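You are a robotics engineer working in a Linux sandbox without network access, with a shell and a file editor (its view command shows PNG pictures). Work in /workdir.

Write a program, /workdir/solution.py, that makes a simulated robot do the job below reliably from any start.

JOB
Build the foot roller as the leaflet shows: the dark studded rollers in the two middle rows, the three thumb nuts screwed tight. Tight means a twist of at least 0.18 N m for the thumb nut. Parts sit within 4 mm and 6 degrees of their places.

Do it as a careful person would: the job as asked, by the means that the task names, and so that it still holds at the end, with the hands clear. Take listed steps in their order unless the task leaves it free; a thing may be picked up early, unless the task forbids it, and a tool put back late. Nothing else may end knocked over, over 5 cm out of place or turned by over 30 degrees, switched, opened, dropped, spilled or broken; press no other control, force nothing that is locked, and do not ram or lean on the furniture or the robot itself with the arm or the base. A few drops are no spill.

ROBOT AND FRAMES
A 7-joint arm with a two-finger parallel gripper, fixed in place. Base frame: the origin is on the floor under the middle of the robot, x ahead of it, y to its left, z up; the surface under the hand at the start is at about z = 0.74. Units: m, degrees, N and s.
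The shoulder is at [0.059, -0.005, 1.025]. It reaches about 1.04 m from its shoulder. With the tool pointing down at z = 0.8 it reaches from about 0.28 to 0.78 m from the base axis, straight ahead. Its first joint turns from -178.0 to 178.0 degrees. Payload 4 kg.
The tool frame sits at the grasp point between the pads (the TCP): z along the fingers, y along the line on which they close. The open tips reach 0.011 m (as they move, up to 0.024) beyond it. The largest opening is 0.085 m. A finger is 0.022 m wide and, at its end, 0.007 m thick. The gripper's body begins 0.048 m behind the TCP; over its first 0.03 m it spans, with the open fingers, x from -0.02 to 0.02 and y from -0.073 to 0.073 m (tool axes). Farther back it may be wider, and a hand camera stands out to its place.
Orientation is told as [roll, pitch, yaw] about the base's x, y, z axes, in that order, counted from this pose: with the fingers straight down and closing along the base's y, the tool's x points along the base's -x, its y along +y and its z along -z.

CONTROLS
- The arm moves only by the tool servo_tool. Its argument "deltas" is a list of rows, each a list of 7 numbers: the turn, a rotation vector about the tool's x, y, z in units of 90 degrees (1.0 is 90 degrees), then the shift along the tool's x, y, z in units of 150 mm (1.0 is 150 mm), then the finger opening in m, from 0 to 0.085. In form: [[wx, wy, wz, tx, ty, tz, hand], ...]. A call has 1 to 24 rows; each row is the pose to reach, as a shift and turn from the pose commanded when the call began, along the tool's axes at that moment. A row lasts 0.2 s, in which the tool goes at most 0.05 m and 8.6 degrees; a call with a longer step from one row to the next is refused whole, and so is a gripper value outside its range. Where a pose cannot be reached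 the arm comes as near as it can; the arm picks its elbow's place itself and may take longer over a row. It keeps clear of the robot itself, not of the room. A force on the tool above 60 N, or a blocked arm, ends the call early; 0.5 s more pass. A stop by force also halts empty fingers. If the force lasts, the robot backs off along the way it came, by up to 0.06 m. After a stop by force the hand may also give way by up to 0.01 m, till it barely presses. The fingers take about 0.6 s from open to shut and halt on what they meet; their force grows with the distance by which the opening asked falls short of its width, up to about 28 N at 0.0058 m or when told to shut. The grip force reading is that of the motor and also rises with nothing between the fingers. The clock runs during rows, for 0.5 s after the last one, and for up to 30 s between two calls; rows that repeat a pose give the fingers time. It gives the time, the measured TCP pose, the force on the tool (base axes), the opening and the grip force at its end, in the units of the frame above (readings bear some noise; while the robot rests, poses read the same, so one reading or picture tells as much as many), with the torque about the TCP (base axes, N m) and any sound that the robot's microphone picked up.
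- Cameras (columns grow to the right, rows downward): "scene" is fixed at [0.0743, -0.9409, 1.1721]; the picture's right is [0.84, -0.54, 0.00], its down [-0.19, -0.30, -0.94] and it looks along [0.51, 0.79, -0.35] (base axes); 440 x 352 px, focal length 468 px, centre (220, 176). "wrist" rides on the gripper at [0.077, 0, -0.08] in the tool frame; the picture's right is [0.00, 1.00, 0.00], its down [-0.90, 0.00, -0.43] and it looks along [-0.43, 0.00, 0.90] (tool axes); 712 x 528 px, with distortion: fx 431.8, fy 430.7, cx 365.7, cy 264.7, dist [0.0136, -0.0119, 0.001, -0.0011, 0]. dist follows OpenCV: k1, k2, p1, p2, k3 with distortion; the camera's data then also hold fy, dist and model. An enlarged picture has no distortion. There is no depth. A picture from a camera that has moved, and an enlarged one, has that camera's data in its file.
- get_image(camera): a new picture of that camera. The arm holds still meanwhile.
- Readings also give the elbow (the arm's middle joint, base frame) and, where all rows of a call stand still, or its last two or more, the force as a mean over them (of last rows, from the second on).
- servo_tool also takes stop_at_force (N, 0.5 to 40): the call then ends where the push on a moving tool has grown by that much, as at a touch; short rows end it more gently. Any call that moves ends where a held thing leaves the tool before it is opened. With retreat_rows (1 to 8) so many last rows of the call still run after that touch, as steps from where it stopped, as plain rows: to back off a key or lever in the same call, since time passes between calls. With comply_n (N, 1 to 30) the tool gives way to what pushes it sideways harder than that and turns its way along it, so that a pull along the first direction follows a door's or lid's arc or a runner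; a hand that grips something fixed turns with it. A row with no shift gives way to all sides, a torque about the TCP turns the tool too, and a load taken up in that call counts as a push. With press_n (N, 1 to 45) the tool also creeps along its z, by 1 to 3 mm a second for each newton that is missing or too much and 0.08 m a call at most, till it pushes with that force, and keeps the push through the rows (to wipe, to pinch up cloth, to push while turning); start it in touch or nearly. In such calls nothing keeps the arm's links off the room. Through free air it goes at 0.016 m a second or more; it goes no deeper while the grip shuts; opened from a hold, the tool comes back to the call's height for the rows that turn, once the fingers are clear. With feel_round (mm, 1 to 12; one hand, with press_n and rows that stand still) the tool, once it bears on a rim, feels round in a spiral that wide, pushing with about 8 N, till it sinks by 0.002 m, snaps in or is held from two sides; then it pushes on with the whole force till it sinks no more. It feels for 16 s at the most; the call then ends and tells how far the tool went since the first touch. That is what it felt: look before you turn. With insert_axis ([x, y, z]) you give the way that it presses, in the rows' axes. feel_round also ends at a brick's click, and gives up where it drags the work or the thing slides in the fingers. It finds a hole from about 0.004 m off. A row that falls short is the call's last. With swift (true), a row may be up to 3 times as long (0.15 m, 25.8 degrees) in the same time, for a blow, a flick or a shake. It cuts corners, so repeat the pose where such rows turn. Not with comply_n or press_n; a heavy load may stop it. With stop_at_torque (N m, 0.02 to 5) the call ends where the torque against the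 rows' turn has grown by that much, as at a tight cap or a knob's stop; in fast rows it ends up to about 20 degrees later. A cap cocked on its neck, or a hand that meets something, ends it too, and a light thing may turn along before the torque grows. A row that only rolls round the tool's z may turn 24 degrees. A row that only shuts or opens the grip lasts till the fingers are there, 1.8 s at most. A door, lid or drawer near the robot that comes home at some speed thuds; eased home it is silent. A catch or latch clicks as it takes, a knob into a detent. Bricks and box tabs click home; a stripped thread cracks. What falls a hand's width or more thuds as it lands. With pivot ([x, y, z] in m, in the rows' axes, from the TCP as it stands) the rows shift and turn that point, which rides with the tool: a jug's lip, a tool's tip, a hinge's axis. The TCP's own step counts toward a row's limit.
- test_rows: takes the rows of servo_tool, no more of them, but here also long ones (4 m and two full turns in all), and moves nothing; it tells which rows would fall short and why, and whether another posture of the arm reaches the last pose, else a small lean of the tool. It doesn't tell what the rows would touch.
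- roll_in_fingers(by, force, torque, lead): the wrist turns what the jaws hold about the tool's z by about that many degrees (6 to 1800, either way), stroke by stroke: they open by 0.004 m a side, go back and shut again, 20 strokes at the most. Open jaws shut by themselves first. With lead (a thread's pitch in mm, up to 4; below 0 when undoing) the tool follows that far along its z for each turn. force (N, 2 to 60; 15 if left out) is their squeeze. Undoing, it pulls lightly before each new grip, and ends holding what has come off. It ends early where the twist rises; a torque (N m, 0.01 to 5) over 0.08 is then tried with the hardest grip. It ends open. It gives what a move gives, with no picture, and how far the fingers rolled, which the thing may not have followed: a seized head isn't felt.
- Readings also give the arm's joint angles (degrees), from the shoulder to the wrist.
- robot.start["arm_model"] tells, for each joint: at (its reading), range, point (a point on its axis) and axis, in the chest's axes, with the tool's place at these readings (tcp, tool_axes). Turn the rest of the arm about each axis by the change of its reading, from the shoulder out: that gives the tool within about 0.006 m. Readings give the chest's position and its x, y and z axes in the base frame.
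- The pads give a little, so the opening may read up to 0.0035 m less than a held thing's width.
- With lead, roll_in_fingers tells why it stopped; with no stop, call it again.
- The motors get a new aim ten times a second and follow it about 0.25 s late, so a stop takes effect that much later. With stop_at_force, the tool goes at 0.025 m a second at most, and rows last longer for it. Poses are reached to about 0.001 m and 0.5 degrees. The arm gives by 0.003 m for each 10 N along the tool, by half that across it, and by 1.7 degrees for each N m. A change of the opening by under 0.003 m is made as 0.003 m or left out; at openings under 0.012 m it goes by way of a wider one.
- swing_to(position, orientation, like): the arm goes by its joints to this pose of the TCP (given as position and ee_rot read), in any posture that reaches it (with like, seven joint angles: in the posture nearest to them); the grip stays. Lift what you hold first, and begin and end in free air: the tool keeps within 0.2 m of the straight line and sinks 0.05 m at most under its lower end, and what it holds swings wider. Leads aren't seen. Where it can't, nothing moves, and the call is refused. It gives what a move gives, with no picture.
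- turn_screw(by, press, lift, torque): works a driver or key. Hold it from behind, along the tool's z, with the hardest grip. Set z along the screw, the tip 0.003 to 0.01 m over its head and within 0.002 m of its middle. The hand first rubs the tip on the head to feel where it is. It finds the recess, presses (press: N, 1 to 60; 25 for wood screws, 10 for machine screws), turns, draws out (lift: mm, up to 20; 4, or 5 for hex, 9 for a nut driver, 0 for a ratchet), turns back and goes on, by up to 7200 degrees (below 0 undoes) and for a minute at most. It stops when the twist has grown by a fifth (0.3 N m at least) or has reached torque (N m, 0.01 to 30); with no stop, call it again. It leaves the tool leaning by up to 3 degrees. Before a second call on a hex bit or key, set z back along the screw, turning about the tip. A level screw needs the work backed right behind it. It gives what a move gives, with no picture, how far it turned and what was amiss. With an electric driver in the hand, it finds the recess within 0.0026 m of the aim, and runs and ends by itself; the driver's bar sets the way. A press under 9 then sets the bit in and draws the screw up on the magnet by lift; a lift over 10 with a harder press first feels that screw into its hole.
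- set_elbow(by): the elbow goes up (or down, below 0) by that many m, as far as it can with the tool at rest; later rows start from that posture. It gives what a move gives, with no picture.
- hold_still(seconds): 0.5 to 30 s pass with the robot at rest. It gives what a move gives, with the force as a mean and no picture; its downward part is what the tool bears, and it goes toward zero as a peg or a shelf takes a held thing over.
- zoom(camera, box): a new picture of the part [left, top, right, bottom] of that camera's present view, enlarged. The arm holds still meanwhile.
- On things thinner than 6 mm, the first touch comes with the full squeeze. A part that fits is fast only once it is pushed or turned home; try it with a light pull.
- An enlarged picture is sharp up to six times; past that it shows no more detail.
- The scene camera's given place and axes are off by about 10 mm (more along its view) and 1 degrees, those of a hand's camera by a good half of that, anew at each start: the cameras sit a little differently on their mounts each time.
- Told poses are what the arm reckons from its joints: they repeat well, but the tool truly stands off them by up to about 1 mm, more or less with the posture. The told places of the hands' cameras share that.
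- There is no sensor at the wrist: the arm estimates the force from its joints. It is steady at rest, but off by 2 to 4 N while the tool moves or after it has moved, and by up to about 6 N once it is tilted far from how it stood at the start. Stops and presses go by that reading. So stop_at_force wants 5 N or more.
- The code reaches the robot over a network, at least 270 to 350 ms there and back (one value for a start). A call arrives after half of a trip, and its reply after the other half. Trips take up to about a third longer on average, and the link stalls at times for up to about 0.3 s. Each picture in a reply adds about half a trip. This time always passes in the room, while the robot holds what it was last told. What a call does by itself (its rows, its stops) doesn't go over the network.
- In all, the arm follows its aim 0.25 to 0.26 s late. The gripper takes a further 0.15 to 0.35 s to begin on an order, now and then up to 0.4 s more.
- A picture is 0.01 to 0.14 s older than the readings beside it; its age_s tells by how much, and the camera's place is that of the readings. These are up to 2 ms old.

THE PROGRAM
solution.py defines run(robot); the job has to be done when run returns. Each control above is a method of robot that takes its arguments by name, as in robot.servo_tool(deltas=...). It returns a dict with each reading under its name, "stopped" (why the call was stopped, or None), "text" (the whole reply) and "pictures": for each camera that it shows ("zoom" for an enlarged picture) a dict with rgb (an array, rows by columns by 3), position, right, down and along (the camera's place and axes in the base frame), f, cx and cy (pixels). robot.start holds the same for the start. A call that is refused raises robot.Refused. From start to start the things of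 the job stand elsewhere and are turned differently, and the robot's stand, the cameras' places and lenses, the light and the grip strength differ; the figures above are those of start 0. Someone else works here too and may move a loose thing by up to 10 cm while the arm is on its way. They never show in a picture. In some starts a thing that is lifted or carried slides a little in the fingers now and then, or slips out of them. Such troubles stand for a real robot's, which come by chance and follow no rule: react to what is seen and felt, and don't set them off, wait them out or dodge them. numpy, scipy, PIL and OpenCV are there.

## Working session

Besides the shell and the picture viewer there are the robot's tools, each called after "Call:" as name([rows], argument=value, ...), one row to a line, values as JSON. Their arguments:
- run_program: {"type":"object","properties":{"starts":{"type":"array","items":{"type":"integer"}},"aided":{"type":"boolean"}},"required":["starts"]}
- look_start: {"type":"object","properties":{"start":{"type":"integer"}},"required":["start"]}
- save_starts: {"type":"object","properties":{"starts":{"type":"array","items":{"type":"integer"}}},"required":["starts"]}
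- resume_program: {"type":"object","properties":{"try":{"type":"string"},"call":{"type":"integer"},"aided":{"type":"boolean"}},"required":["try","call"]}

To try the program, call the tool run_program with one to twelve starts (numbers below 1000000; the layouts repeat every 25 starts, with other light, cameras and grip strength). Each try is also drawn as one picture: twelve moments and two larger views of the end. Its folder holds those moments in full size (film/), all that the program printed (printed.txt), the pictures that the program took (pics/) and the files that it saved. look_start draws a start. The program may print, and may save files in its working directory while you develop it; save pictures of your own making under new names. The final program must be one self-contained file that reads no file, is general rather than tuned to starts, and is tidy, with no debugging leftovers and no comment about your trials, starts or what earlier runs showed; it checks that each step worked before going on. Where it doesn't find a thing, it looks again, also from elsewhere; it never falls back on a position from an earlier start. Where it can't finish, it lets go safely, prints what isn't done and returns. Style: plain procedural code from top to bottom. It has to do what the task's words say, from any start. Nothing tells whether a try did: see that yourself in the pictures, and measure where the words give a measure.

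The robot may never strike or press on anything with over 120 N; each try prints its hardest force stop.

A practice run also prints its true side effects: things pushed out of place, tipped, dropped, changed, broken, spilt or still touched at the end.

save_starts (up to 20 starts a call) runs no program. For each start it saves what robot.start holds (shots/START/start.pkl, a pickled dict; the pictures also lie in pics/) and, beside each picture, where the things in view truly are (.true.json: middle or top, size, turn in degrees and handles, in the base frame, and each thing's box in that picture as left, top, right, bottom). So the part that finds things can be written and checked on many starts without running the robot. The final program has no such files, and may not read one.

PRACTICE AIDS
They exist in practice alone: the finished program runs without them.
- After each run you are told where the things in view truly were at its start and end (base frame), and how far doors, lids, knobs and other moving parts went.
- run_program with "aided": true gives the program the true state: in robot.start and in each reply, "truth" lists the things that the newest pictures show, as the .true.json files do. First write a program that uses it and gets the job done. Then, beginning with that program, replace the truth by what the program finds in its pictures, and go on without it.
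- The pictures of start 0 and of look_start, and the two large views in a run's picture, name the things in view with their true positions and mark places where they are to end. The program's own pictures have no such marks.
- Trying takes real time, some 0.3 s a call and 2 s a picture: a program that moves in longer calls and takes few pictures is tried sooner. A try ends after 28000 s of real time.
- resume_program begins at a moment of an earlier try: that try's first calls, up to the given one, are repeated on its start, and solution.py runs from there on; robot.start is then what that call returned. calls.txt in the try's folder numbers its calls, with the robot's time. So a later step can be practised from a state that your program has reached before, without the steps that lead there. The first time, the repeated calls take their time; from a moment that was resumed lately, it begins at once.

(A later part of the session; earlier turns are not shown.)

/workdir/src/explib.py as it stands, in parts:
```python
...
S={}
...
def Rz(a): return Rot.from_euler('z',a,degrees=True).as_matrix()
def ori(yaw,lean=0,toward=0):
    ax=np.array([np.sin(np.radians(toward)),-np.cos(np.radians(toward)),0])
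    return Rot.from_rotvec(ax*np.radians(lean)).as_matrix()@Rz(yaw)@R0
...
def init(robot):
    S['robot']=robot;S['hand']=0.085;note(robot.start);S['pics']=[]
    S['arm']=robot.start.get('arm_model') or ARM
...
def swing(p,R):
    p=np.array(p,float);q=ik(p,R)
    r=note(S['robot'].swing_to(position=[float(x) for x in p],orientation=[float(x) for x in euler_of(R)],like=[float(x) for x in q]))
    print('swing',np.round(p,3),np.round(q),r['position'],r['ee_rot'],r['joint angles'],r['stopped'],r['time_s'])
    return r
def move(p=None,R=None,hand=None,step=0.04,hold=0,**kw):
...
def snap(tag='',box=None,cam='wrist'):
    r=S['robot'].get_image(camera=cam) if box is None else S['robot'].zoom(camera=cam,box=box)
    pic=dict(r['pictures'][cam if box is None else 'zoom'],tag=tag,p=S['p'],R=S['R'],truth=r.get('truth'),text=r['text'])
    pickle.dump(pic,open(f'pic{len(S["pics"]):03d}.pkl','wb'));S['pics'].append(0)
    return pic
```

Call:
run_program(starts=[8], aided=true)

```text
start 8: the program ran to its end; ended at 58 s after 32 calls; force stops 0; side effects: none; picture: runs/005_start8/film.png
truly, at the start (base frame, m): foot roller frame middle [0.64, -0.1, 0.774], turned -90.0 degrees; ribbed roller middle [0.552, 0.254, 0.762], turned -90.0 degrees; ribbed roller middle [0.614, 0.126, 0.762], turned -90.0 degrees; studded roller middle [0.552, 0.126, 0.762], turned -90.0 degrees; studded roller middle [0.676, 0.254, 0.762], turned -90.0 degrees; studded roller middle [0.676, 0.126, 0.762], turned -90.0 degrees; studded roller middle [0.738, 0.126, 0.762], turned -90.0 degrees; ribbed roller middle [0.614, 0.254, 0.762], turned -90.0 degrees; ribbed roller middle [0.738, 0.254, 0.762], turned -90.0 degrees; cover rail middle [0.645, -0.3,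 0.762], turned -90.0 degrees; cover rail middle [0.645, -0.352, 0.762], turned -90.0 degrees; cover rail middle [0.645, -0.404, 0.762], turned -90.0 degrees; thumb nut middle [0.386, -0.241, 0.748], turned 74.0 degrees; thumb nut middle [0.726, -0.489, 0.754], turned -26.0 degrees; thumb nut middle [0.76, -0.574, 0.748], turned -67.0 degrees; roller tray middle [0.645, 0.19, 0.748], turned -90.0 degrees
truly, at the end (base frame, m): foot roller frame middle [0.64, -0.1, 0.774], turned -90.0 degrees; ribbed roller middle [0.552, 0.254, 0.762], turned -90.0 degrees; ribbed roller middle [0.614, 0.126, 0.762], turned -90.0 degrees; studded roller middle [0.552, 0.126, 0.762], turned -90.0 degrees; studded roller middle [0.676, 0.254, 0.762], turned -90.0 degrees; studded roller middle [0.676, 0.126, 0.762], turned -90.0 degrees; studded roller middle [0.738, 0.126, 0.762], turned -90.0 degrees; ribbed roller middle [0.614, 0.254, 0.762], turned -90.0 degrees; ribbed roller middle [0.738, 0.254, 0.762], turned -90.0 degrees; cover rail middle [0.645, -0.3, 0.762], turned -90.0 degrees; cover rail middle [0.645, -0.352, 0.762], turned -90.0 degrees; cover rail middle [0.645, -0.404, 0.762], turned -90.0 degrees; thumb nut middle [0.386, -0.241, 0.748], turned 74.0 degrees; thumb nut middle [0.726, -0.489, 0.754], turned -26.0 degrees; thumb nut middle [0.76, -0.574, 0.748], turned -67.0 degrees; cover rail tray middle [0.645, -0.39, 0.748], turned -90.0 degrees
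swing [ 0.61 -0.1   1.05] [-10.  36.   0.  56.   0.  89.  10.] [0.6099, -0.1001, 1.0496] [-0.2, 0.1, 179.8] [-9.6, 35.5, 2.0, 56.0, -1.4, 88.5, 11.1] None 9.2
move [ 0.59 -0.1   0.92] [0.59, -0.1, 0.9204] [0.1, 0.1, -179.7] [-10.8, 37.0, 0.1, 77.7, 0.1, 65.3, 11.0] [0.1, -0.3, 0.4] 0.0852 0.0 None 11.7
move [ 0.59 -0.1   0.92] [0.5898, -0.1008, 0.9198] [0.1, -0.1, 89.9] [1.8, 38.0, 22.6, 78.1, -14.9, 66.9, -67.8] [0.4, -0.4, -0.4] 0.0852 0.1 None 15.8
move [ 0.64 -0.1   0.86] [0.6403, -0.0997, 0.86] [0.1, -0.1, 90.0] [0.6, 48.0, 21.2, 70.2, -17.3, 65.0, -68.6] [0.1, 1.3, 0.2] 0.0852 0.0 None 17.9
move [0.64 0.02 0.86] [0.6397, 0.0201, 0.8594] [0.0, 0.4, 90.1] [13.2, 47.0, 21.7, 72.7, -17.1, 63.5, -80.1] [0.5, 0.1, 0.0] 0.0852 0.1 None 20.2
move [ 0.64 -0.1   0.92] [0.6404, -0.1004, 0.9203] [-0.2, -0.1, 179.9] [-10.1, 43.8, -0.1, 64.5, -0.1, 71.9, 10.0] [0.6, -0.3, 0.7] 0.0852 0.1 None 24.3
move [ 0.64 -0.1   0.92] [0.6397, -0.0999, 0.9195] [0.1, -0.3, -90.1] [-19.6, 45.4, -21.0, 64.6, 15.8, 72.5, 89.7] [0.7, -0.5, 0.3] 0.0852 0.1 None 28.4
move [ 0.64 -0.1   0.86] [0.6392, -0.0995, 0.8601] [-0.2, 0.1, -90.1] [-19.7, 49.0, -20.2, 69.1, 16.7, 64.8, 88.7] [0.6, -0.6, 0.0] 0.0852 0.1 None 30.5
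move [ 0.64 -0.1   0.86] [0.6405, -0.0998, 0.8604] [-0.4, 0.3, -179.7] [-9.4, 46.9, 1.4, 69.9, -1.6, 63.0, 11.4] [0.9, 0.0, -0.3] 0.0852 0.1 None 34.6
move [ 0.64 -0.1   0.9 ] [0.6397, -0.1002, 0.8998] [0.2, 24.7, -179.9] [-15.5, 31.8, -4.3, 98.3, -6.2, 25.8, 17.4] [0.2, -1.4, 0.0] 0.0852 0.0 None 37.1
move [ 0.64 -0.35  0.9 ] [0.6396, -0.3505, 0.9001] [0.2, 24.9, 179.9] [-44.7, 44.7, -12.7, 73.9, -8.5, 42.1, 42.3] [0.2, -1.4, -0.5] 0.0852 0.0 None 40.2
move [0.64 0.18 0.9 ] [0.6397, 0.1807, 0.9009] [-0.1, 25.1, 179.9] [31.3, 34.2, 14.7, 94.3, 0.9, 28.7, -21.6] [-0.3, -1.4, 0.2] 0.0852 0.0 None 44.7
move [ 0.59 -0.1   1.  ] [0.5897, -0.1004, 1.0003] [0.4, 70.2, -179.5] [-7.7, 25.0, 20.0, 140.4, 31.8, -60.3, -16.3] [-1.1, -1.6, 0.4] 0.0852 0.0 None 48.1
move [ 0.59 -0.4   1.  ] [0.5902, -0.4002, 0.9987] [-0.3, 70.1, 179.7] [-42.1, 41.5, 26.3, 102.0, 72.5, -70.1, -45.4] [-0.7, -2.1, 1.8] 0.0852 0.0 None 51.4
move [ 0.5902 -0.4002  0.9987] [0.5901, -0.4001, 0.999] [-0.2, 70.1, 179.8] [-42.1, 41.4, 26.3, 102.1, 72.4, -70.1, -45.4] [-0.7, -2.0, 1.8] 0.0304 0.1 None 54.3
move [ 0.5901 -0.4001  0.999 ] [0.5901, -0.4001, 0.999] [-0.2, 70.1, 179.8] [-42.1, 41.4, 26.3, 102.1, 72.4, -70.1, -45.4] [-0.7, -2.0, 1.8] 0.0 33.5 None 57.0
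```

```bash
cd /workdir; ls runs/005_start8 runs/005_start8/pics | head -80 | tr '\n' ' '; cat > tmp/mont.py <<'E'
import cv2,sys,numpy as np,pickle
# usage: mont.py out cols width files...
out,cols,w=sys.argv[1],int(sys.argv[2]),int(sys.argv[3])
ims=[]
for f in sys.argv[4:]:
    im=pickle.load(open(f,'rb'))['rgb'][:,:,::-1].copy() if f.endswith('pkl') else cv2.imread(f)
    im=cv2.resize(im,(w,int(w*0.7416)),interpolation=cv2.INTER_AREA if im.shape[1]>w else cv2.INTER_CUBIC)
    cv2.putText(im,f.split('/')[-1][:-4],(4,14),0,0.5,(255,255,0),1)
    ims.append(im)
while len(ims)%cols: ims.append(ims[0]*0)
cv2.imwrite(out,np.vstack([np.hstack(ims[i:i+cols]) for i in range(0,len(ims),cols)]))
E
python3 tmp/mont.py tmp/a.png 4 480 runs/005_start8/pic0*.pkl
```

```text
runs/005_start8: calls.txt film film.png pic000.pkl pic001.pkl pic002.pkl pic003.pkl pic004.pkl pic005.pkl pic006.pkl pic007.pkl pic008.pkl pic009.pkl pic010.pkl pic011.pkl pic012.pkl pic013.pkl pic014.pkl pic015.pkl pics printed.txt solution.py  runs/005_start8/pics: 000_scene.json 000_scene.png 000_wrist.json 000_wrist.png 003_wrist.json 003_wrist.png 005_wrist.json 005_wrist.png 008_wrist.json 008_wrist.png 010_wrist.json 010_wrist.png 012_wrist.json 012_wrist.png 015_wrist.json 015_wrist.png 017_wrist.json 017_wrist.png 020_wrist.json 020_wrist.png 022_wrist.json 022_wrist.png 025_wrist.json 025_wrist.png 027_wrist.json 027_wrist.png 030_wrist.json 030_wrist.png 032_wrist.json 032_wrist.png 035_wrist.json 035_wrist.png 037_wrist.json 037_wrist.png 040_wrist.json 040_wrist.png 
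```

View /workdir/tmp/a.png

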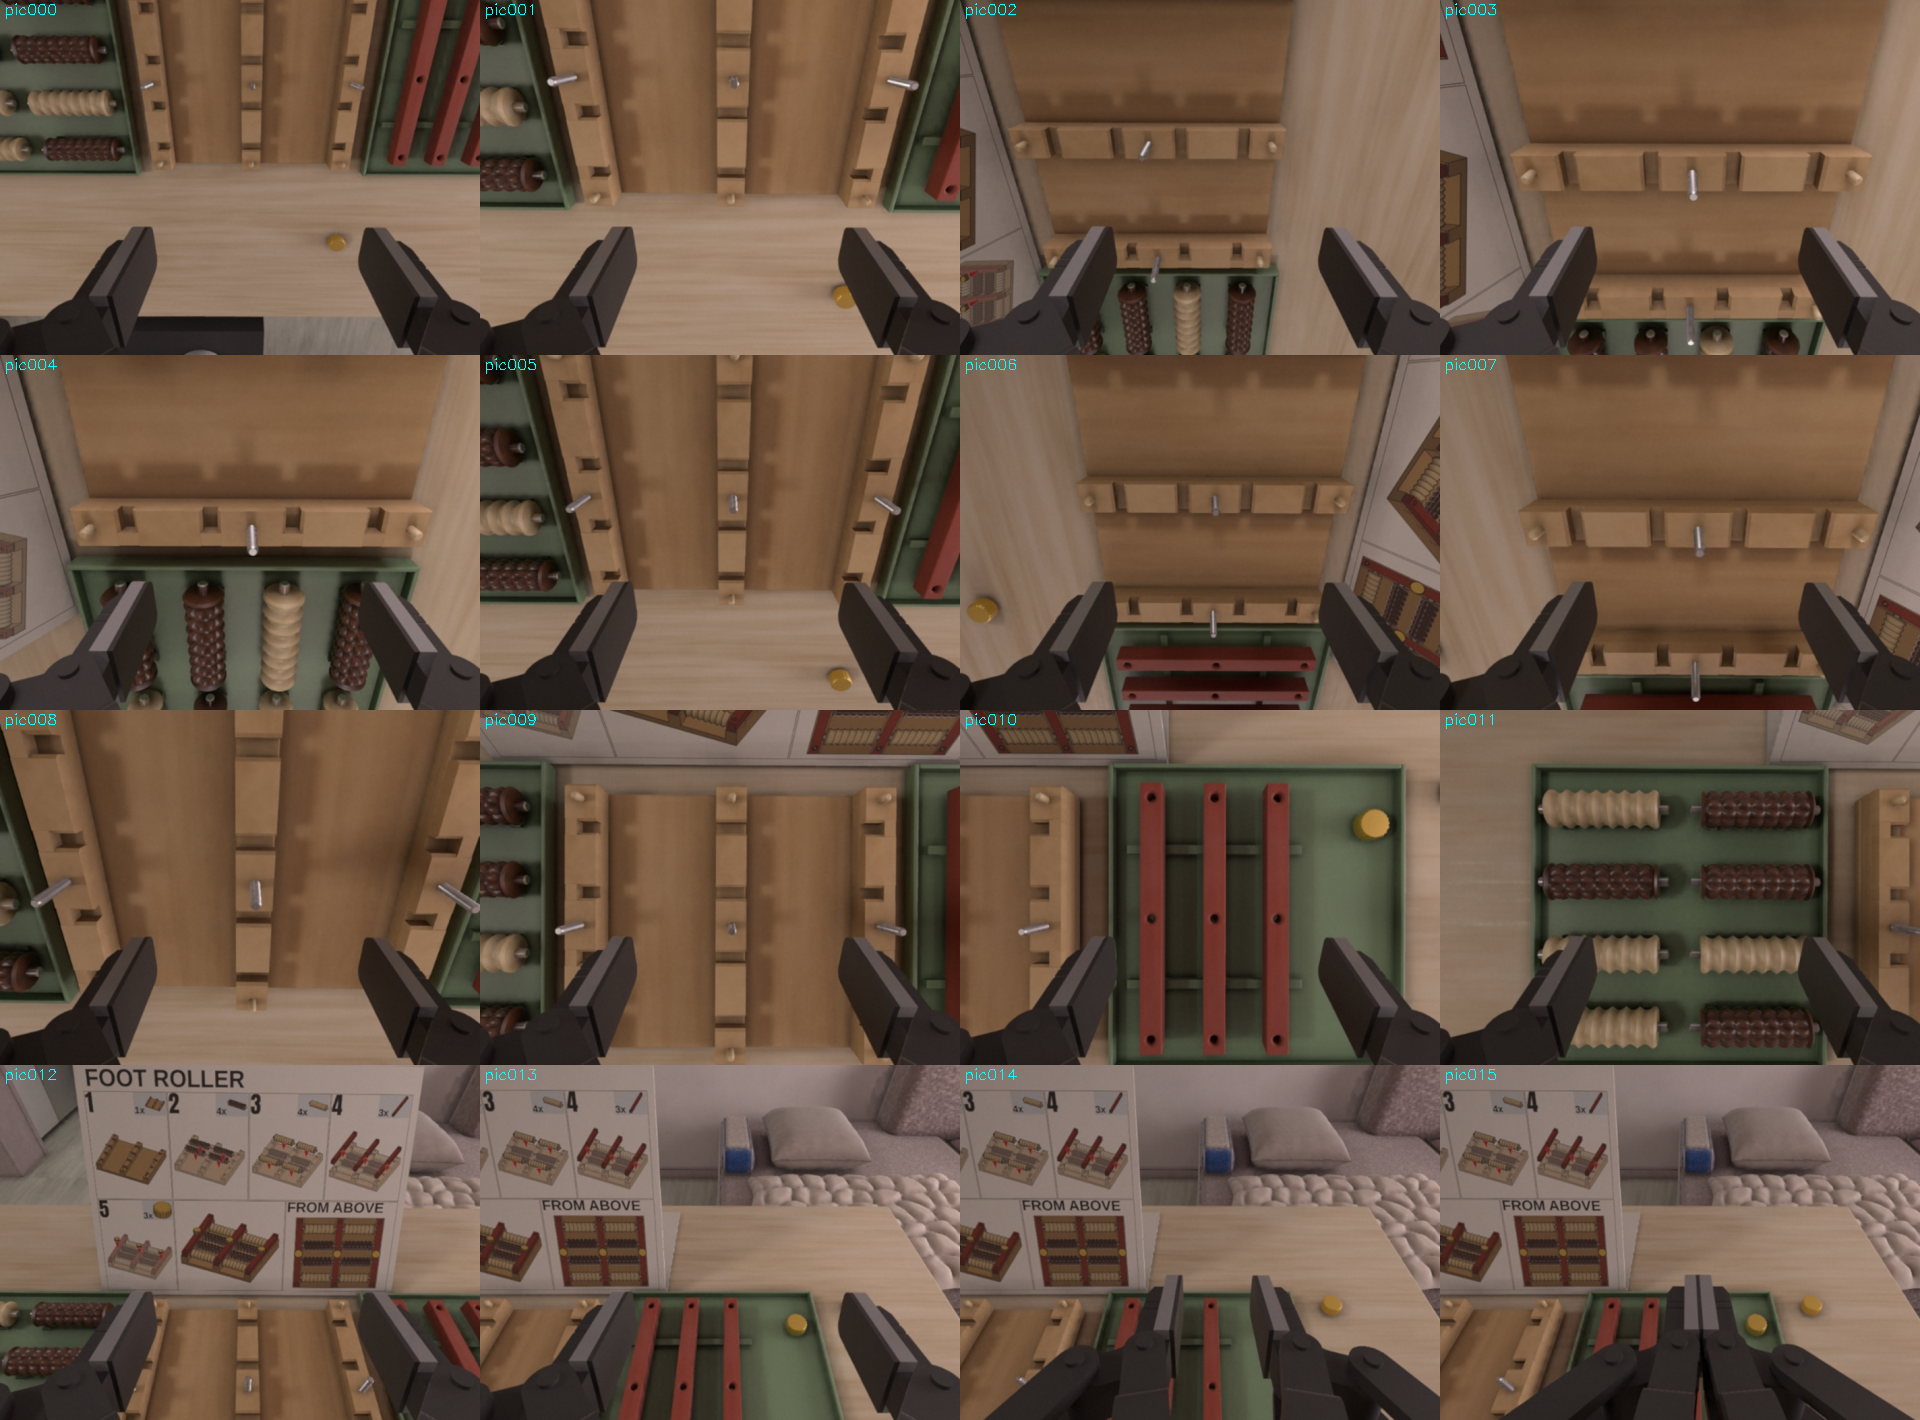

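```bash
cd /workdir; cat > tmp/geo.py <<'E'
import numpy as np,cv2,pickle
def load(f): return pickle.load(open(f,'rb'))
def cam(pic):
    return np.array(pic['position'],float),np.array([pic['right'],pic['down'],pic['along']],float)
def proj(pic,X,C=None,M=None):
    if C is None: C,M=cam(pic)
    Y=(X-C)@M.T;x=Y[...,0]/Y[...,2];y=Y[...,1]/Y[...,2]
    k1,k2,p1,p2,k3=pic.get('dist',np.zeros(5));r2=x*x+y*y;g=1+r2*(k1+r2*(k2+r2*k3))
    xd=x*g+2*p1*x*y+p2*(r2+2*x*x);yd=y*g+p1*(r2+2*y*y)+2*p2*x*y
    return np.stack([xd*pic['f']+pic['cx'],yd*pic.get('fy',pic['f'])+pic['cy']],-1)
def rect(pic,x0,x1,y0,y1,z,s,C=None,M=None):
    xs=np.arange(x1,x0,-s);ys=np.arange(y1,y0,-s)
    X=np.stack(np.broadcast_arrays(xs[:,None],ys[None,:],z),-1)
    uv=proj(pic,X,C,M).astype(np.float32)
    return cv2.remap(pic['rgb'],uv[...,0],uv[...,1],cv2.INTER_CUBIC)
E
cat > tmp/ba0.py <<'E'
import sys;sys.path.insert(0,'tmp')
from geo import *
from scipy.optimize import least_squares
from scipy.spatial.transform import Rotation as Rot
P=[load(f'runs/005_start8/pic{i:03d}.pkl') for i in range(14)]
for p in P:
    C,M=cam(p);print(np.round(p['R'].T@(C-p['p']),4),np.round((M@p['R']).ravel(),4),p['age_s'])
print(P[0]['truth'][:2] if isinstance(P[0]['truth'],list) else P[0]['truth'].keys())
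a=np.hstack([cv2.resize(P[4]['rgb'][150:400,60:660],None,fx=3,fy=3,interpolation=cv2.INTER_CUBIC)])
b=np.hstack([cv2.resize(P[3]['rgb'][180:330,60:660],None,fx=3,fy=3,interpolation=cv2.INTER_CUBIC)])
cv2.imwrite('tmp/a.png',np.clip(np.vstack([a,b])[:,:,::-1]*1.4,0,255))
E
python3 tmp/ba0.py
```

```text
[ 0.0781  0.0002 -0.08  ] [-1.900e-03  1.000e+00 -3.000e-04 -9.017e-01 -2.000e-03 -4.324e-01
 -4.324e-01 -5.000e-04  9.017e-01] 0.051
[ 0.0779  0.0009 -0.0805] [-1.500e-03  1.000e+00 -1.500e-03 -9.019e-01 -2.000e-03 -4.320e-01
 -4.320e-01  7.000e-04  9.019e-01] 0.052
[ 0.0773 -0.001  -0.0804] [-3.000e-04  1.000e+00 -2.200e-03 -9.032e-01 -1.100e-03 -4.293e-01
 -4.293e-01  1.800e-03  9.032e-01] 0.053
[ 0.0775 -0.0007 -0.0801] [-0.0014  1.     -0.002  -0.9031 -0.0021 -0.4295 -0.4295  0.0012  0.9031] 0.054
[ 0.0778 -0.001  -0.08  ] [-0.0018  1.     -0.0027 -0.9027 -0.0028 -0.4303 -0.4303  0.0016  0.9027] 0.055
[ 0.0778  0.0004 -0.0799] [-6.000e-04  1.000e+00  1.000e-04 -9.015e-01 -5.000e-04 -4.329e-01
 -4.329e-01 -5.000e-04  9.015e-01] 0.023
[ 0.0764  0.0009 -0.0799] [-1.000e-03  1.000e+00  2.700e-03 -9.026e-01  2.000e-04 -4.305e-01
 -4.305e-01 -2.900e-03  9.027e-01] 0.024
[ 0.0765  0.0009 -0.0803] [-1.200e-03  1.000e+00  1.500e-03 -9.023e-01 -3.000e-04 -4.311e-01
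 -4.311e-01 -1.900e-03  9.024e-01] 0.025
[ 0.0781  0.0005 -0.0801] [-3.000e-04  1.000e+00 -1.200e-03 -9.016e-01 -8.000e-04 -4.324e-01
 -4.325e-01  1.000e-03  9.016e-01] 0.026
[ 0.078   0.0007 -0.0795] [-8.000e-04  1.000e+00 -1.200e-03 -9.020e-01 -1.200e-03 -4.318e-01
 -4.318e-01  7.000e-04  9.020e-01] 0.027
[ 0.0779  0.0003 -0.08  ] [-1.100e-03  1.000e+00 -1.100e-03 -9.023e-01 -1.400e-03 -4.314e-01
 -4.314e-01  5.000e-04  9.023e-01] 0.028
[ 0.0777  0.0008 -0.0797] [-8.000e-04  1.000e+00 -1.200e-03 -9.021e-01 -1.200e-03 -4.317e-01
 -4.317e-01  8.000e-04  9.020e-01] 0.029
[ 0.0774  0.0004 -0.0791] [ 2.000e-04  1.000e+00 -1.300e-03 -9.020e-01 -4.000e-04 -4.317e-01
 -4.317e-01  1.200e-03  9.020e-01] 0.024
[ 0.0776  0.0002 -0.0792] [ 5.000e-04  1.000e+00 -2.100e-03 -9.014e-01 -4.000e-04 -4.329e-01
 -4.329e-01  2.100e-03  9.014e-01] 0.025
[{'name': 'foot roller frame', 'centre': [0.64, -0.1, 0.774], 'size': [0.261, 0.224, 0.069], 'yaw': -90.0, 'tilt': 0, 'foot_top_z': [0.74, 0.809]}, {'name': 'ribbed roller', 'centre': [0.552, 0.254, 0.762], 'size': [0.11, 0.031, 0.031], 'yaw': -90.0, 'tilt': 0, 'foot_top_z': [0.746, 0.777]}][ WARN:0@0.985] global loadsave.cpp:1063 imwrite_ Unsupported depth image for selected encoder is fallbacked to CV_8U.
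```

View /workdir/tmp/a.png

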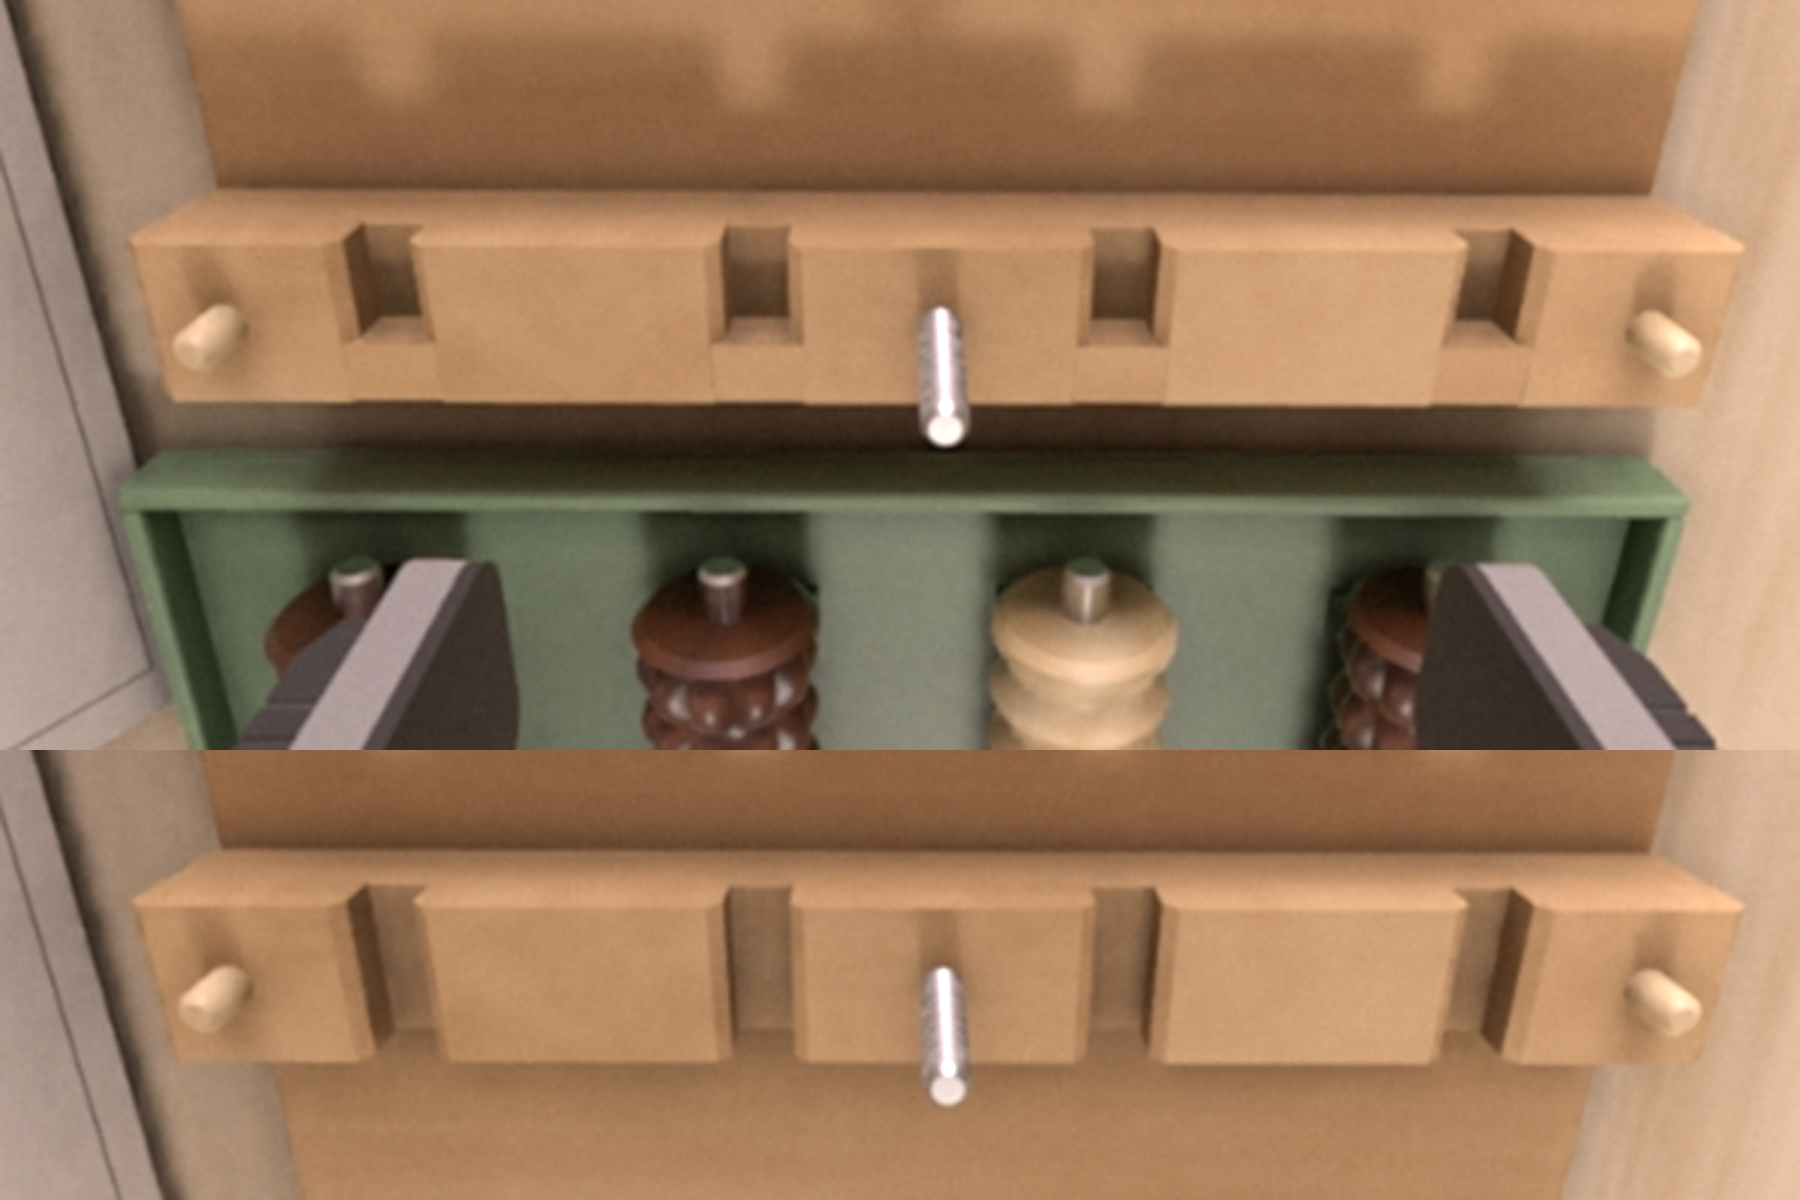

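```bash
cd /workdir; cat > tmp/fit0.py <<'E'
import sys;sys.path.insert(0,'tmp')
from geo import *
from scipy.optimize import least_squares
from scipy.spatial.transform import Rotation as Rot
from scipy.ndimage import map_coordinates
run=sys.argv[1]
P=[load(f'{run}/pic{i:03d}.pkl') for i in range(10)]
NOM=np.array([[0,1,0],[-0.9023,0,-0.4312],[-0.4312,0,0.9023]])
# hand-picked-free: sift with guided matching
sift=cv2.SIFT_create(contrastThreshold=0.004,nOctaveLayers=4)
K=[]
for p in P:
    g=cv2.cvtColor(p['rgb'],cv2.COLOR_RGB2GRAY)
    m=np.ones_like(g);m[325:,:245]=0;m[325:,520:]=0
    k,d=sift.detectAndCompute(g,m);K.append((np.array([a.pt for a in k]),d))
def rays(p,uv):
    Kk=np.array([[p['f'],0,p['cx']],[0,p['fy'],p['cy']],[0,0,1]])
    n=cv2.undistortPoints(uv.reshape(-1,1,2).astype(float),Kk,p['dist']).reshape(-1,2)
    return np.c_[n,np.ones(len(n))]
Ms=[]
for i in range(len(P)):
  for j in range(i):
    m=cv2.BFMatcher().knnMatch(K[i][1],K[j][1],k=2)
    m=[a for a,b in m if a.distance<0.75*b.distance]
    if not m: continue
    a=rays(P[i],K[i][0][[x.queryIdx for x in m]]);b=rays(P[j],K[j][0][[x.trainIdx for x in m]])
    Ci,Mi=cam(P[i]);Cj,Mj=cam(P[j])
    A=a@Mi;B=b@Mj
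    Xa=Ci+A*((0.76-Ci[2])/A[:,2])[:,None];Xb=Cj+B*((0.76-Cj[2])/B[:,2])[:,None]
    ok=np.linalg.norm(Xa-Xb,axis=1)<0.03
    if ok.sum(): Ms.append((i,j,a[ok],b[ok]))
print(sum(len(m[2]) for m in Ms))
def cams(x,lam):
    out=[]
    for p in P:
        C,M=cam(p)
        C2=p['p']+p['R']@[0.077,0,-0.08];M2=NOM@p['R'].T
        C=C2+lam*(C-C2);M=M2+lam*(M-M2)
        out.append((C+M.T@x[:3],Rot.from_rotvec(x[3:6]).as_matrix()@M))
    return out
def res(x,lam):
    cs=cams(x,lam);r=[]
    for i,j,a,b in Ms:
        A=a@cs[i][1];B=b@cs[j][1];n=np.cross(A,B);n/=np.linalg.norm(n,axis=1)[:,None]
        r.append(n@(cs[i][0]-cs[j][0])*1000)
    return np.concatenate(r)
for lam in (-1,-0.5,0,0.5,1,1.5,2):
    s=least_squares(res,np.zeros(6),args=(lam,),loss='cauchy',f_scale=0.3,x_scale=[1e-3]*3+[3e-3]*3)
    print(lam,round(s.cost,1),np.round(s.x[:3]*1000,2),np.round(np.degrees(s.x[3:]),3),np.median(np.abs(s.fun)))
E
python3 tmp/fit0.py runs/005_start8
```

```text
1973
-1 206.8 [-3.89  2.42 -3.71] [-0.372  0.113  0.436] 0.7931169137205858
-0.5 191.1 [-4.39  2.67 -4.29] [-0.366  0.009  0.452] 0.6611575002574043
0 177.4 [-4.86  3.03 -4.97] [-0.37  -0.089  0.472] 0.5448423549756052
0.5 168.5 [-5.28  3.53 -5.57] [-0.401 -0.175  0.484] 0.4844417707634217
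1 171.5 [-5.85  3.79 -6.07] [-0.408 -0.295  0.496] 0.49690702839951917
1.5 183.5 [-6.46  4.05 -6.62] [-0.417 -0.425  0.516] 0.5977413520186398
2 197.5 [-6.87  4.43 -7.23] [-0.435 -0.513  0.532] 0.7393984897278297
```

```bash
cd /workdir; cat >> tmp/fit0.py <<'E'
s=least_squares(res,np.zeros(6),args=(0.7,),loss='cauchy',f_scale=0.3,x_scale=[1e-3]*3+[3e-3]*3)
P+= [load(f'{run}/pic{i:03d}.pkl') for i in range(10,14)]
cs=cams(s.x,0.7)
pickle.dump(cs,open('tmp/cs0.pkl','wb'))
# wall top height by photo-consistency
for z in np.arange(0.766,0.782,0.001):
    I=[rect(P[i],0.55,0.73,-0.115,-0.085,z,0.0005,*cs[i]).astype(float).mean(2) for i in (2,3,6,7,8,9)]
    I=[cv2.GaussianBlur(a,(0,0),1)-cv2.GaussianBlur(a,(0,0),5) for a in I]
    print(round(z,3),np.round(np.var(I,axis=0).mean(),2),end='; ')
a=rect(P[9],0.52,0.76,-0.24,0.04,0.774,0.00025,*cs[9]);b=rect(P[10],0.52,0.76,-0.42,-0.28,0.772,0.00025,*cs[10])
im=np.clip(np.hstack([a,b])[:,:,::-1]*1.4,0,255).astype(np.uint8)
for k in range(0,im.shape[1],40): im[:10 if k%200 else 25,k]=255
for k in range(0,im.shape[0],40): im[k,:10 if k%200 else 25]=255
cv2.imwrite('tmp/a.png',im)
E
python3 tmp/fit0.py runs/005_start8 | tail -1
```

```text
0.766 35.85; 0.767 35.44; 0.768 35.25; 0.769 35.23; 0.77 34.74; 0.771 33.95; 0.772 32.97; 0.773 31.75; 0.774 30.38; 0.775 28.72; 0.776 27.08; 0.777 26.08; 0.778 25.65; 0.779 26.13; 0.78 27.75; 0.781 30.14; 0.782 32.75; 
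```

View /workdir/tmp/a.png

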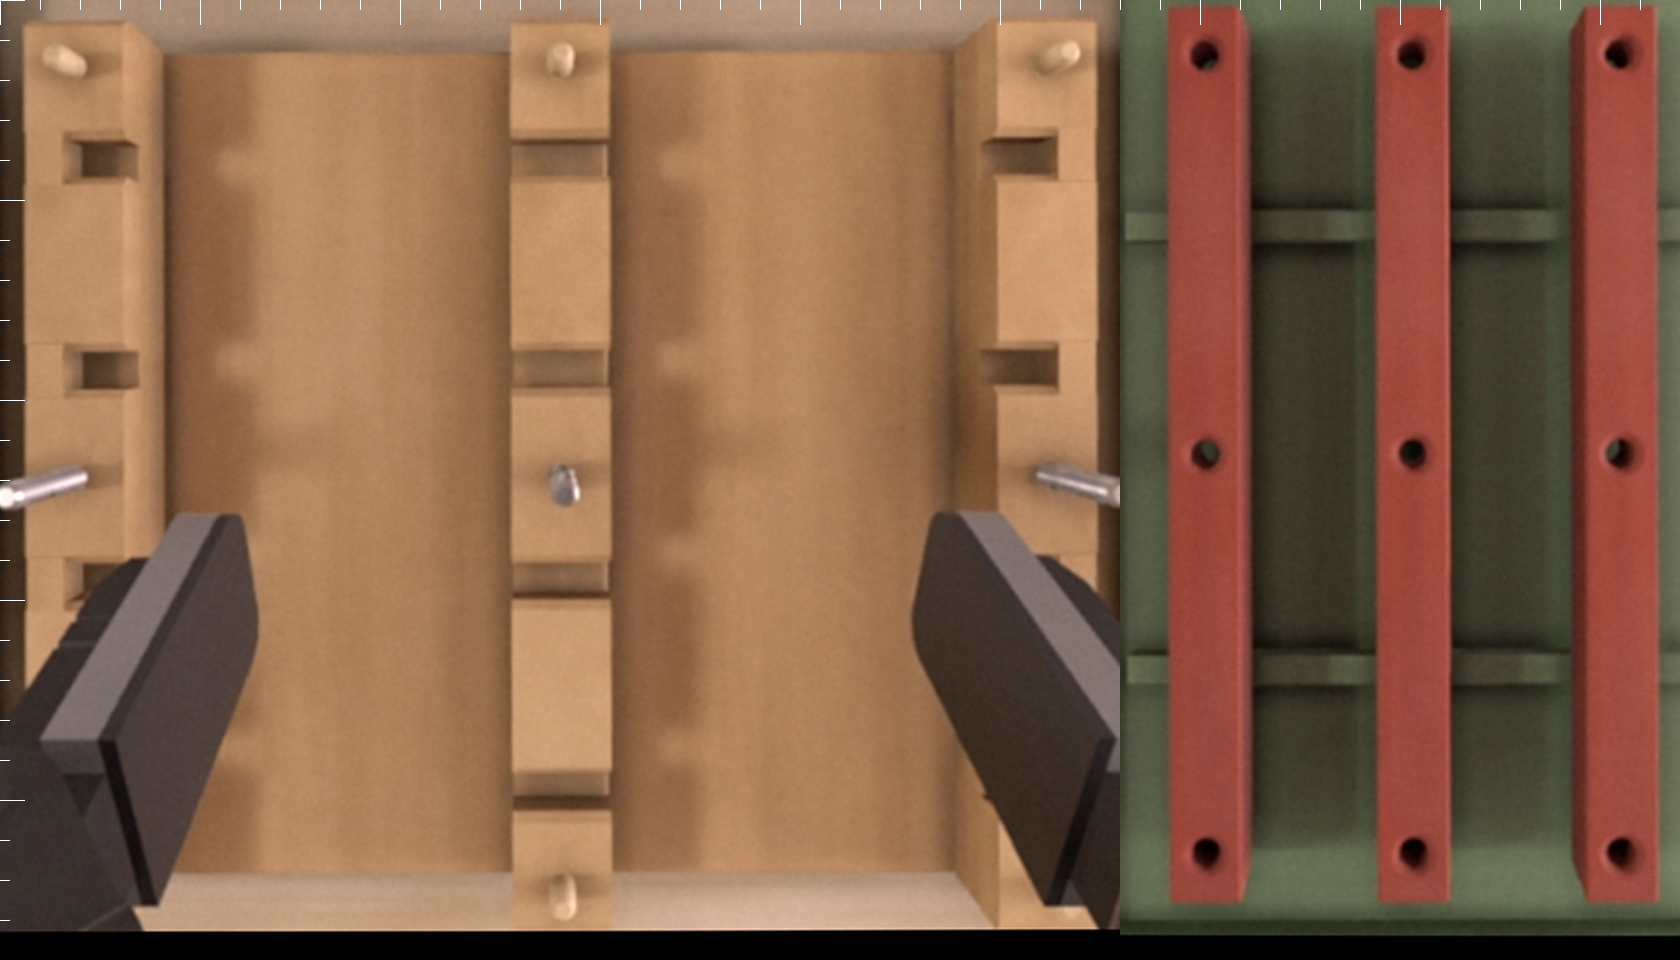

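```bash
cd /workdir; cat > tmp/lf.py <<'E'
import sys;sys.path.insert(0,'tmp')
from geo import *
run='runs/005_start8'
P=[load(f'{run}/pic{i:03d}.pkl') for i in range(14)]
cs=load('tmp/cs0.pkl')
sift=cv2.SIFT_create(contrastThreshold=0.01)
def rays(p,uv):
    Kk=np.array([[p['f'],0,p['cx']],[0,p['fy'],p['cy']],[0,0,1]])
    n=cv2.undistortPoints(np.array(uv,float).reshape(-1,1,2),Kk,p['dist']).reshape(-1,2)
    return np.c_[n,np.ones(len(n))]
(k1,d1),(k2,d2)=[sift.detectAndCompute(cv2.cvtColor(P[i]['rgb'],cv2.COLOR_RGB2GRAY),None) for i in (12,13)]
m=[a for a,b in cv2.BFMatcher().knnMatch(d1,d2,k=2) if a.distance<0.6*b.distance]
A=rays(P[12],[k1[a.queryIdx].pt for a in m])@cs[12][1];B=rays(P[13],[k2[a.trainIdx].pt for a in m])@cs[13][1]
X=[]
for a,b in zip(A,B):
    t,res,*_=np.linalg.lstsq(np.c_[a,-b],cs[13][0]-cs[12][0],rcond=None)
    x=cs[12][0]+t[0]*a
    if res<4e-6 and 0.75<x[0]<1 and x[2]>0.76 and -0.3<x[1]<0.1:X.append(x)
X=np.array(X);c=np.linalg.lstsq(np.c_[np.ones(len(X)),X[:,2]-0.74],X[:,0],rcond=None)[0];print(len(X),c,np.degrees(np.arctan(c[1])),np.std(X[:,0]-c[0]-c[1]*(X[:,2]-0.74)))
a=np.arctan(c[1]);u=np.array([np.sin(a),0,np.cos(a)])
s=np.arange(0.4,-0.03,-0.001);y=np.arange(0.15,-0.35,-0.001)
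G=np.array([c[0],0,0.74])+s[:,None,None]*u+y[None,:,None]*np.array([0,1,0])
uv=proj(P[12],G,*cs[12]).astype(np.float32)
i1=cv2.remap(P[12]['rgb'],uv[...,0],uv[...,1],1)
sc=load('shots/3/start.pkl')['pictures']['scene']
uv=proj(sc,G).astype(np.float32);i2=cv2.remap(sc['rgb'],uv[...,0],uv[...,1],1)
i3=rect(P[13],0.7,1.13,-0.75,-0.25,0.74,0.001,*cs[13])[:430,:500]
im=np.hstack([i1[:430,:500],i2[:430,:500],i3])
for k in range(0,im.shape[1],50): im[:10,k]=255
for k in range(0,im.shape[0],50): im[k,:10]=255;im[k,1000:1010]=255
cv2.imwrite('tmp/a.png',im[:,:,::-1])
E
python3 tmp/lf.py
```

```text
173 [0.77655425 0.58160949] 30.18268889467905 0.0013833881115715477
```

View /workdir/tmp/a.png

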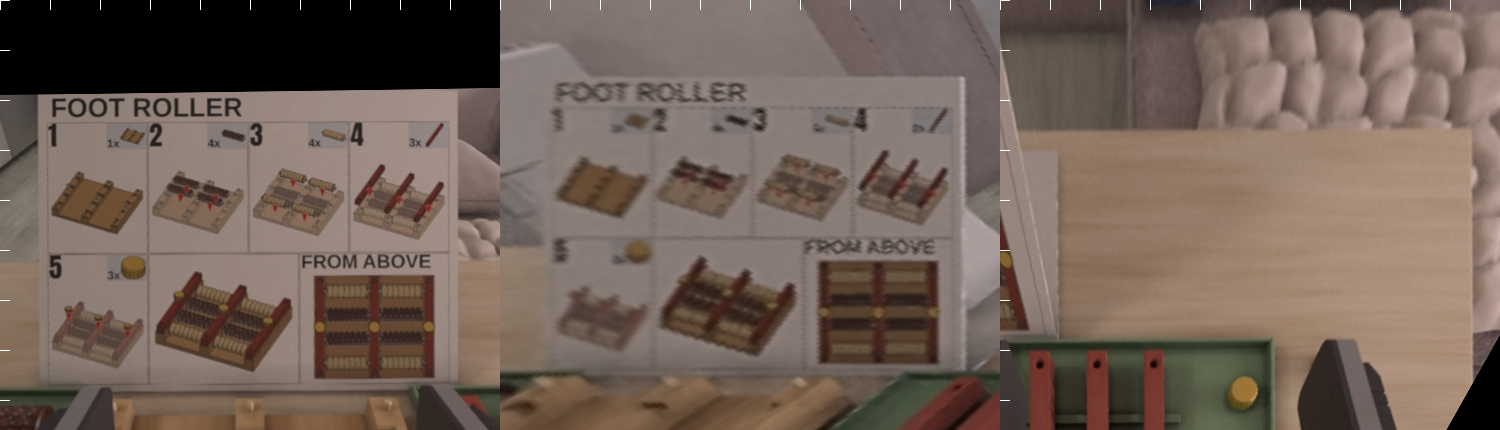

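```bash
cd /workdir; cat > src/e2.py <<'E'
def things(robot):
    r=robot.get_image(camera='scene');return r['truth']
def run(robot):
    init(robot)
    T=robot.start['truth']
    F=[t for t in T if 'frame' in t['name']][0]
    c=np.array(F['centre']);c[2]=0
    fy=F['yaw']+90;u=Rz(fy)[:,0];v=Rz(fy)[:,1];Z=np.array([0,0,1.])
    swing([0.55,0.1,0.9],ori(270))
    st=[t for t in T if 'studded' in t['name']];rb=[t for t in T if 'ribbed' in t['name']]
    slots=[(0.026,-1),(0.026,1),(-0.026,-1),(-0.026,1),(0.078,-1),(0.078,1),(-0.078,-1),(-0.078,1)]
    for t,(a,b) in zip(st+rb,slots):
        p=np.array(t['centre']);p[2]=0.7615
        lean=15 if p[0]>0.7 else 0
        R=ori(270+t['yaw']+90,lean,0);g=p-R[:,2]*0.015
        move(g+Z*0.08,R,hand=0.046,hold=1);snap('roller above')
        move(g,R,step=0.025,hold=1)
        move(hand=0,hold=0)
        move(g+Z*0.08,R);snap('roller held')
        lean=12 if a>0.05 else 0
        R=ori(270+fy,lean,fy);g=c+a*u+b*0.0592*v+Z*0.7745-R[:,2]*0.015
        move(g+Z*0.08,R);move(g+Z*0.025,R,hold=1);snap('roller over slot')
        move(g-Z*0.004,R,step=0.005,stop_at_force=6)
        print('  seat',np.round((S['p']-g)*1000,1))
        move(hand=0.04)
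        move(g+Z*0.08,R);snap('roller done')
    for t,b in zip([t for t in T if 'rail' in t['name'] and 'tray' not in t['name']],(1,0,-1)):
        p=np.array(t['centre'])
        R=ori(180+t['yaw']+90,20,t['yaw']+90);g=p-R[:,2]*0.016
        move(g+Z*0.1,R,hand=0.034,hold=1);snap('rail above')
        move(g,R,step=0.025,hold=1)
        move(hand=0)
        move(g+Z*0.1,R);snap('rail held')
        R=ori(180+fy,20,fy);g=c+b*0.1185*v+Z*0.789-R[:,2]*0.016
        move(g+Z*0.08,R);move(g+Z*0.036,R,hold=1);snap('rail over')
        move(g-Z*0.004,R,step=0.005,stop_at_force=6)
        print('  seat',np.round((S['p']-g)*1000,1))
        snap('rail in')
        move(hand=0.03)
        move(g+Z*0.08,R);snap('rail done')
    t=[t for t in T if 'nut' in t['name']][0]
    p=np.array(t['centre']);p[2]=0.7485
    R=ori(180);g=p-R[:,2]*0.018
    move(g+Z*0.1,R,hand=0.044,hold=1);snap('nut above')
    move(g+Z*0.03,R,hold=1);snap('nut above')
    move(g,R,step=0.025,hold=1)
    move(hand=0)
    move(g+Z*0.1,R);snap('nut held')
    g=c+Z*(0.809+0.0085+0.018)
    move(g+Z*0.04,R);move(g+Z*0.012,R,hold=1);snap('nut over')
    print(things(robot))
E
cat src/explib.py src/e2.py > solution.py
```

```text
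(no output)
```

Call:
run_program(starts=[8], aided=true)

```text
start 8: the program ran to its end; ended at 235 s after 159 calls; force stops 0; side effects: none; picture: runs/006_start8/film.png
truly, at the start (base frame, m): foot roller frame middle [0.64, -0.1, 0.774], turned -90.0 degrees; ribbed roller middle [0.552, 0.254, 0.762], turned -90.0 degrees; ribbed roller middle [0.614, 0.126, 0.762], turned -90.0 degrees; studded roller middle [0.552, 0.126, 0.762], turned -90.0 degrees; studded roller middle [0.676, 0.254, 0.762], turned -90.0 degrees; studded roller middle [0.676, 0.126, 0.762], turned -90.0 degrees; studded roller middle [0.738, 0.126, 0.762], turned -90.0 degrees; ribbed roller middle [0.614, 0.254, 0.762], turned -90.0 degrees; ribbed roller middle [0.738, 0.254, 0.762], turned -90.0 degrees; cover rail middle [0.645, -0.3, 0.762], turned -90.0 degrees; cover rail middle [0.645, -0.352, 0.762], turned -90.0 degrees; cover rail middle [0.645, -0.404, 0.762], turned -90.0 degrees; thumb nut middle [0.386, -0.241, 0.748], turned 74.0 degrees; thumb nut middle [0.726, -0.489, 0.754], turned -26.0 degrees; thumb nut middle [0.76, -0.574, 0.748], turned -67.0 degrees; roller tray middle [0.645, 0.19, 0.748], turned -90.0 degrees
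truly, at the end (base frame, m): foot roller frame middle [0.64, -0.1, 0.774], turned -90.0 degrees; ribbed roller middle [0.717, -0.158, 0.773], turned -90.0 degrees; ribbed roller middle [0.717, -0.041, 0.773], turned -90.0 degrees; studded roller middle [0.665, -0.159, 0.773], turned -90.0 degrees; studded roller middle [0.665, -0.04, 0.773], turned -90.0 degrees; studded roller middle [0.613, -0.158, 0.773], turned -90.0 degrees; studded roller middle [0.614, -0.04, 0.773], turned -90.0 degrees; ribbed roller middle [0.561, -0.158, 0.773], turned -90.0 degrees; ribbed roller middle [0.562, -0.04, 0.773], turned -90.0 degrees; cover rail middle [0.64, 0.018, 0.789], turned -90.0 degrees; cover rail middle [0.64, -0.1, 0.789], turned -90.0 degrees; cover rail middle [0.64, -0.219, 0.789], turned -90.0 degrees; thumb nut middle [0.404, -0.301, 0.748], turned 68.0 degrees; thumb nut middle [0.726, -0.489, 0.754], turned -26.0 degrees; thumb nut middle [0.76, -0.574, 0.748], turned -67.0 degrees; foot roller leaflet middle [0.877, -0.1, 0.873], turned -90.0 degrees
0.7] 0.0 33.3 None 232.6
move [ 0.64   -0.1     0.8475] [0.6394, -0.1002, 0.8482] [0.1, 0.3, -179.9] [-1.5, 48.0, 16.6, 71.6, -13.9, 62.0, 19.4] [0.9, -0.1, 0.4] 0.0 32.6 None 233.8
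[{'name': 'foot roller frame', 'centre': [0.64, -0.1, 0.774], 'size': [0.261, 0.224, 0.069], 'yaw': -90.0, 'tilt': 0, 'foot_top_z': [0.74, 0.809]}, {'name': 'ribbed roller', 'centre': [0.717, -0.158, 0.773], 'size': [0.11, 0.031, 0.031], 'yaw': -90.0, 'tilt': 12, 'foot_top_z': [0.754, 0.792]}, {'name': 'ribbed roller', 'centre': [0.717, -0.041, 0.773], 'size': [0.11, 0.031, 0.031], 'yaw': -90.0, 'tilt': 14, 'foot_top_z': [0.754, 0.792]}, {'name': 'studded roller', 'centre': [0.665, -0.159, 0.773], 'size': [0.11, 0.031, 0.031], 'yaw': -90.0, 'tilt': 0, 'foot_top_z': [0.757, 0.789]}, {'name': 'studded roller', 'centre': [0.665, -0.04, 0.773], 'size': [0.11, 0.031, 0.031], 'yaw': -90.0, 'tilt': 0, 'foot_top_z': [0.757, 0.789]}, {'name': 'studded roller', 'centre': [0.613, -0.158, 0.773], 'size': [0.11, 0.031, 0.031], 'yaw': -90.0, 'tilt': 0, 'foot_top_z': [0.757, 0.789]}, {'name': 'studded roller', 'centre': [0.614, -0.04, 0.773], 'size': [0.11, 0.031, 0.031], 'yaw': -90.0, 'tilt': 22, 'foot_top_z': [0.752, 0.793]}, {'name': 'ribbed roller', 'centre': [0.561, -0.158, 0.773], 'size': [0.11, 0.031, 0.031], 'yaw': -90.0, 'tilt': 0, 'foot_top_z': [0.757, 0.789]}, {'name': 'ribbed roller', 'centre': [0.562, -0.04, 0.773], 'size': [0.11, 0.031, 0.031], 'yaw': -90.0, 'tilt': 22, 'foot_top_z': [0.752, 0.793]}, {'name': 'cover rail', 'centre': [0.64, 0.018, 0.789], 'size': [0.018, 0.224, 0.02], 'yaw': -90.0, 'tilt': 0, 'foot_top_z': [0.779, 0.799]}, {'name': 'cover rail', 'centre': [0.64, -0.1, 0.789], 'size': [0.018, 0.224, 0.02], 'yaw': -90.0, 'tilt': 0, 'foot_top_z': [0.779, 0.799]}, {'name': 'cover rail', 'centre': [0.64, -0.219, 0.789], 'size': [0.018, 0.224, 0.02], 'yaw': -90.0, 'tilt': 0, 'foot_top_z': [0.779, 0.799]}, {'name': 'thumb nut', 'centre': [0.404, -0.301, 0.748], 'size':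 [0.026, 0.026, 0.017], 'yaw': 68.0, 'tilt': 0, 'foot_top_z': [0.74, 0.757]}, {'name': 'thumb nut', 'centre': [0.726, -0.489, 0.754], 'size': [0.026, 0.026, 0.017], 'yaw': -26.0, 'tilt': 0, 'foot_top_z': [0.746, 0.763]}, {'name': 'thumb nut', 'centre': [0.76, -0.574, 0.748], 'size': [0.026, 0.026, 0.017], 'yaw': -67.0, 'tilt': 0, 'foot_top_z': [0.74, 0.757]}, {'name': 'foot roller leaflet', 'centre': [0.877, -0.1, 0.873], 'size': [0.42, 0.193, 0.265], 'yaw': -90.0, 'tilt': 0, 'foot_top_z': [0.74, 1.005]}]
```

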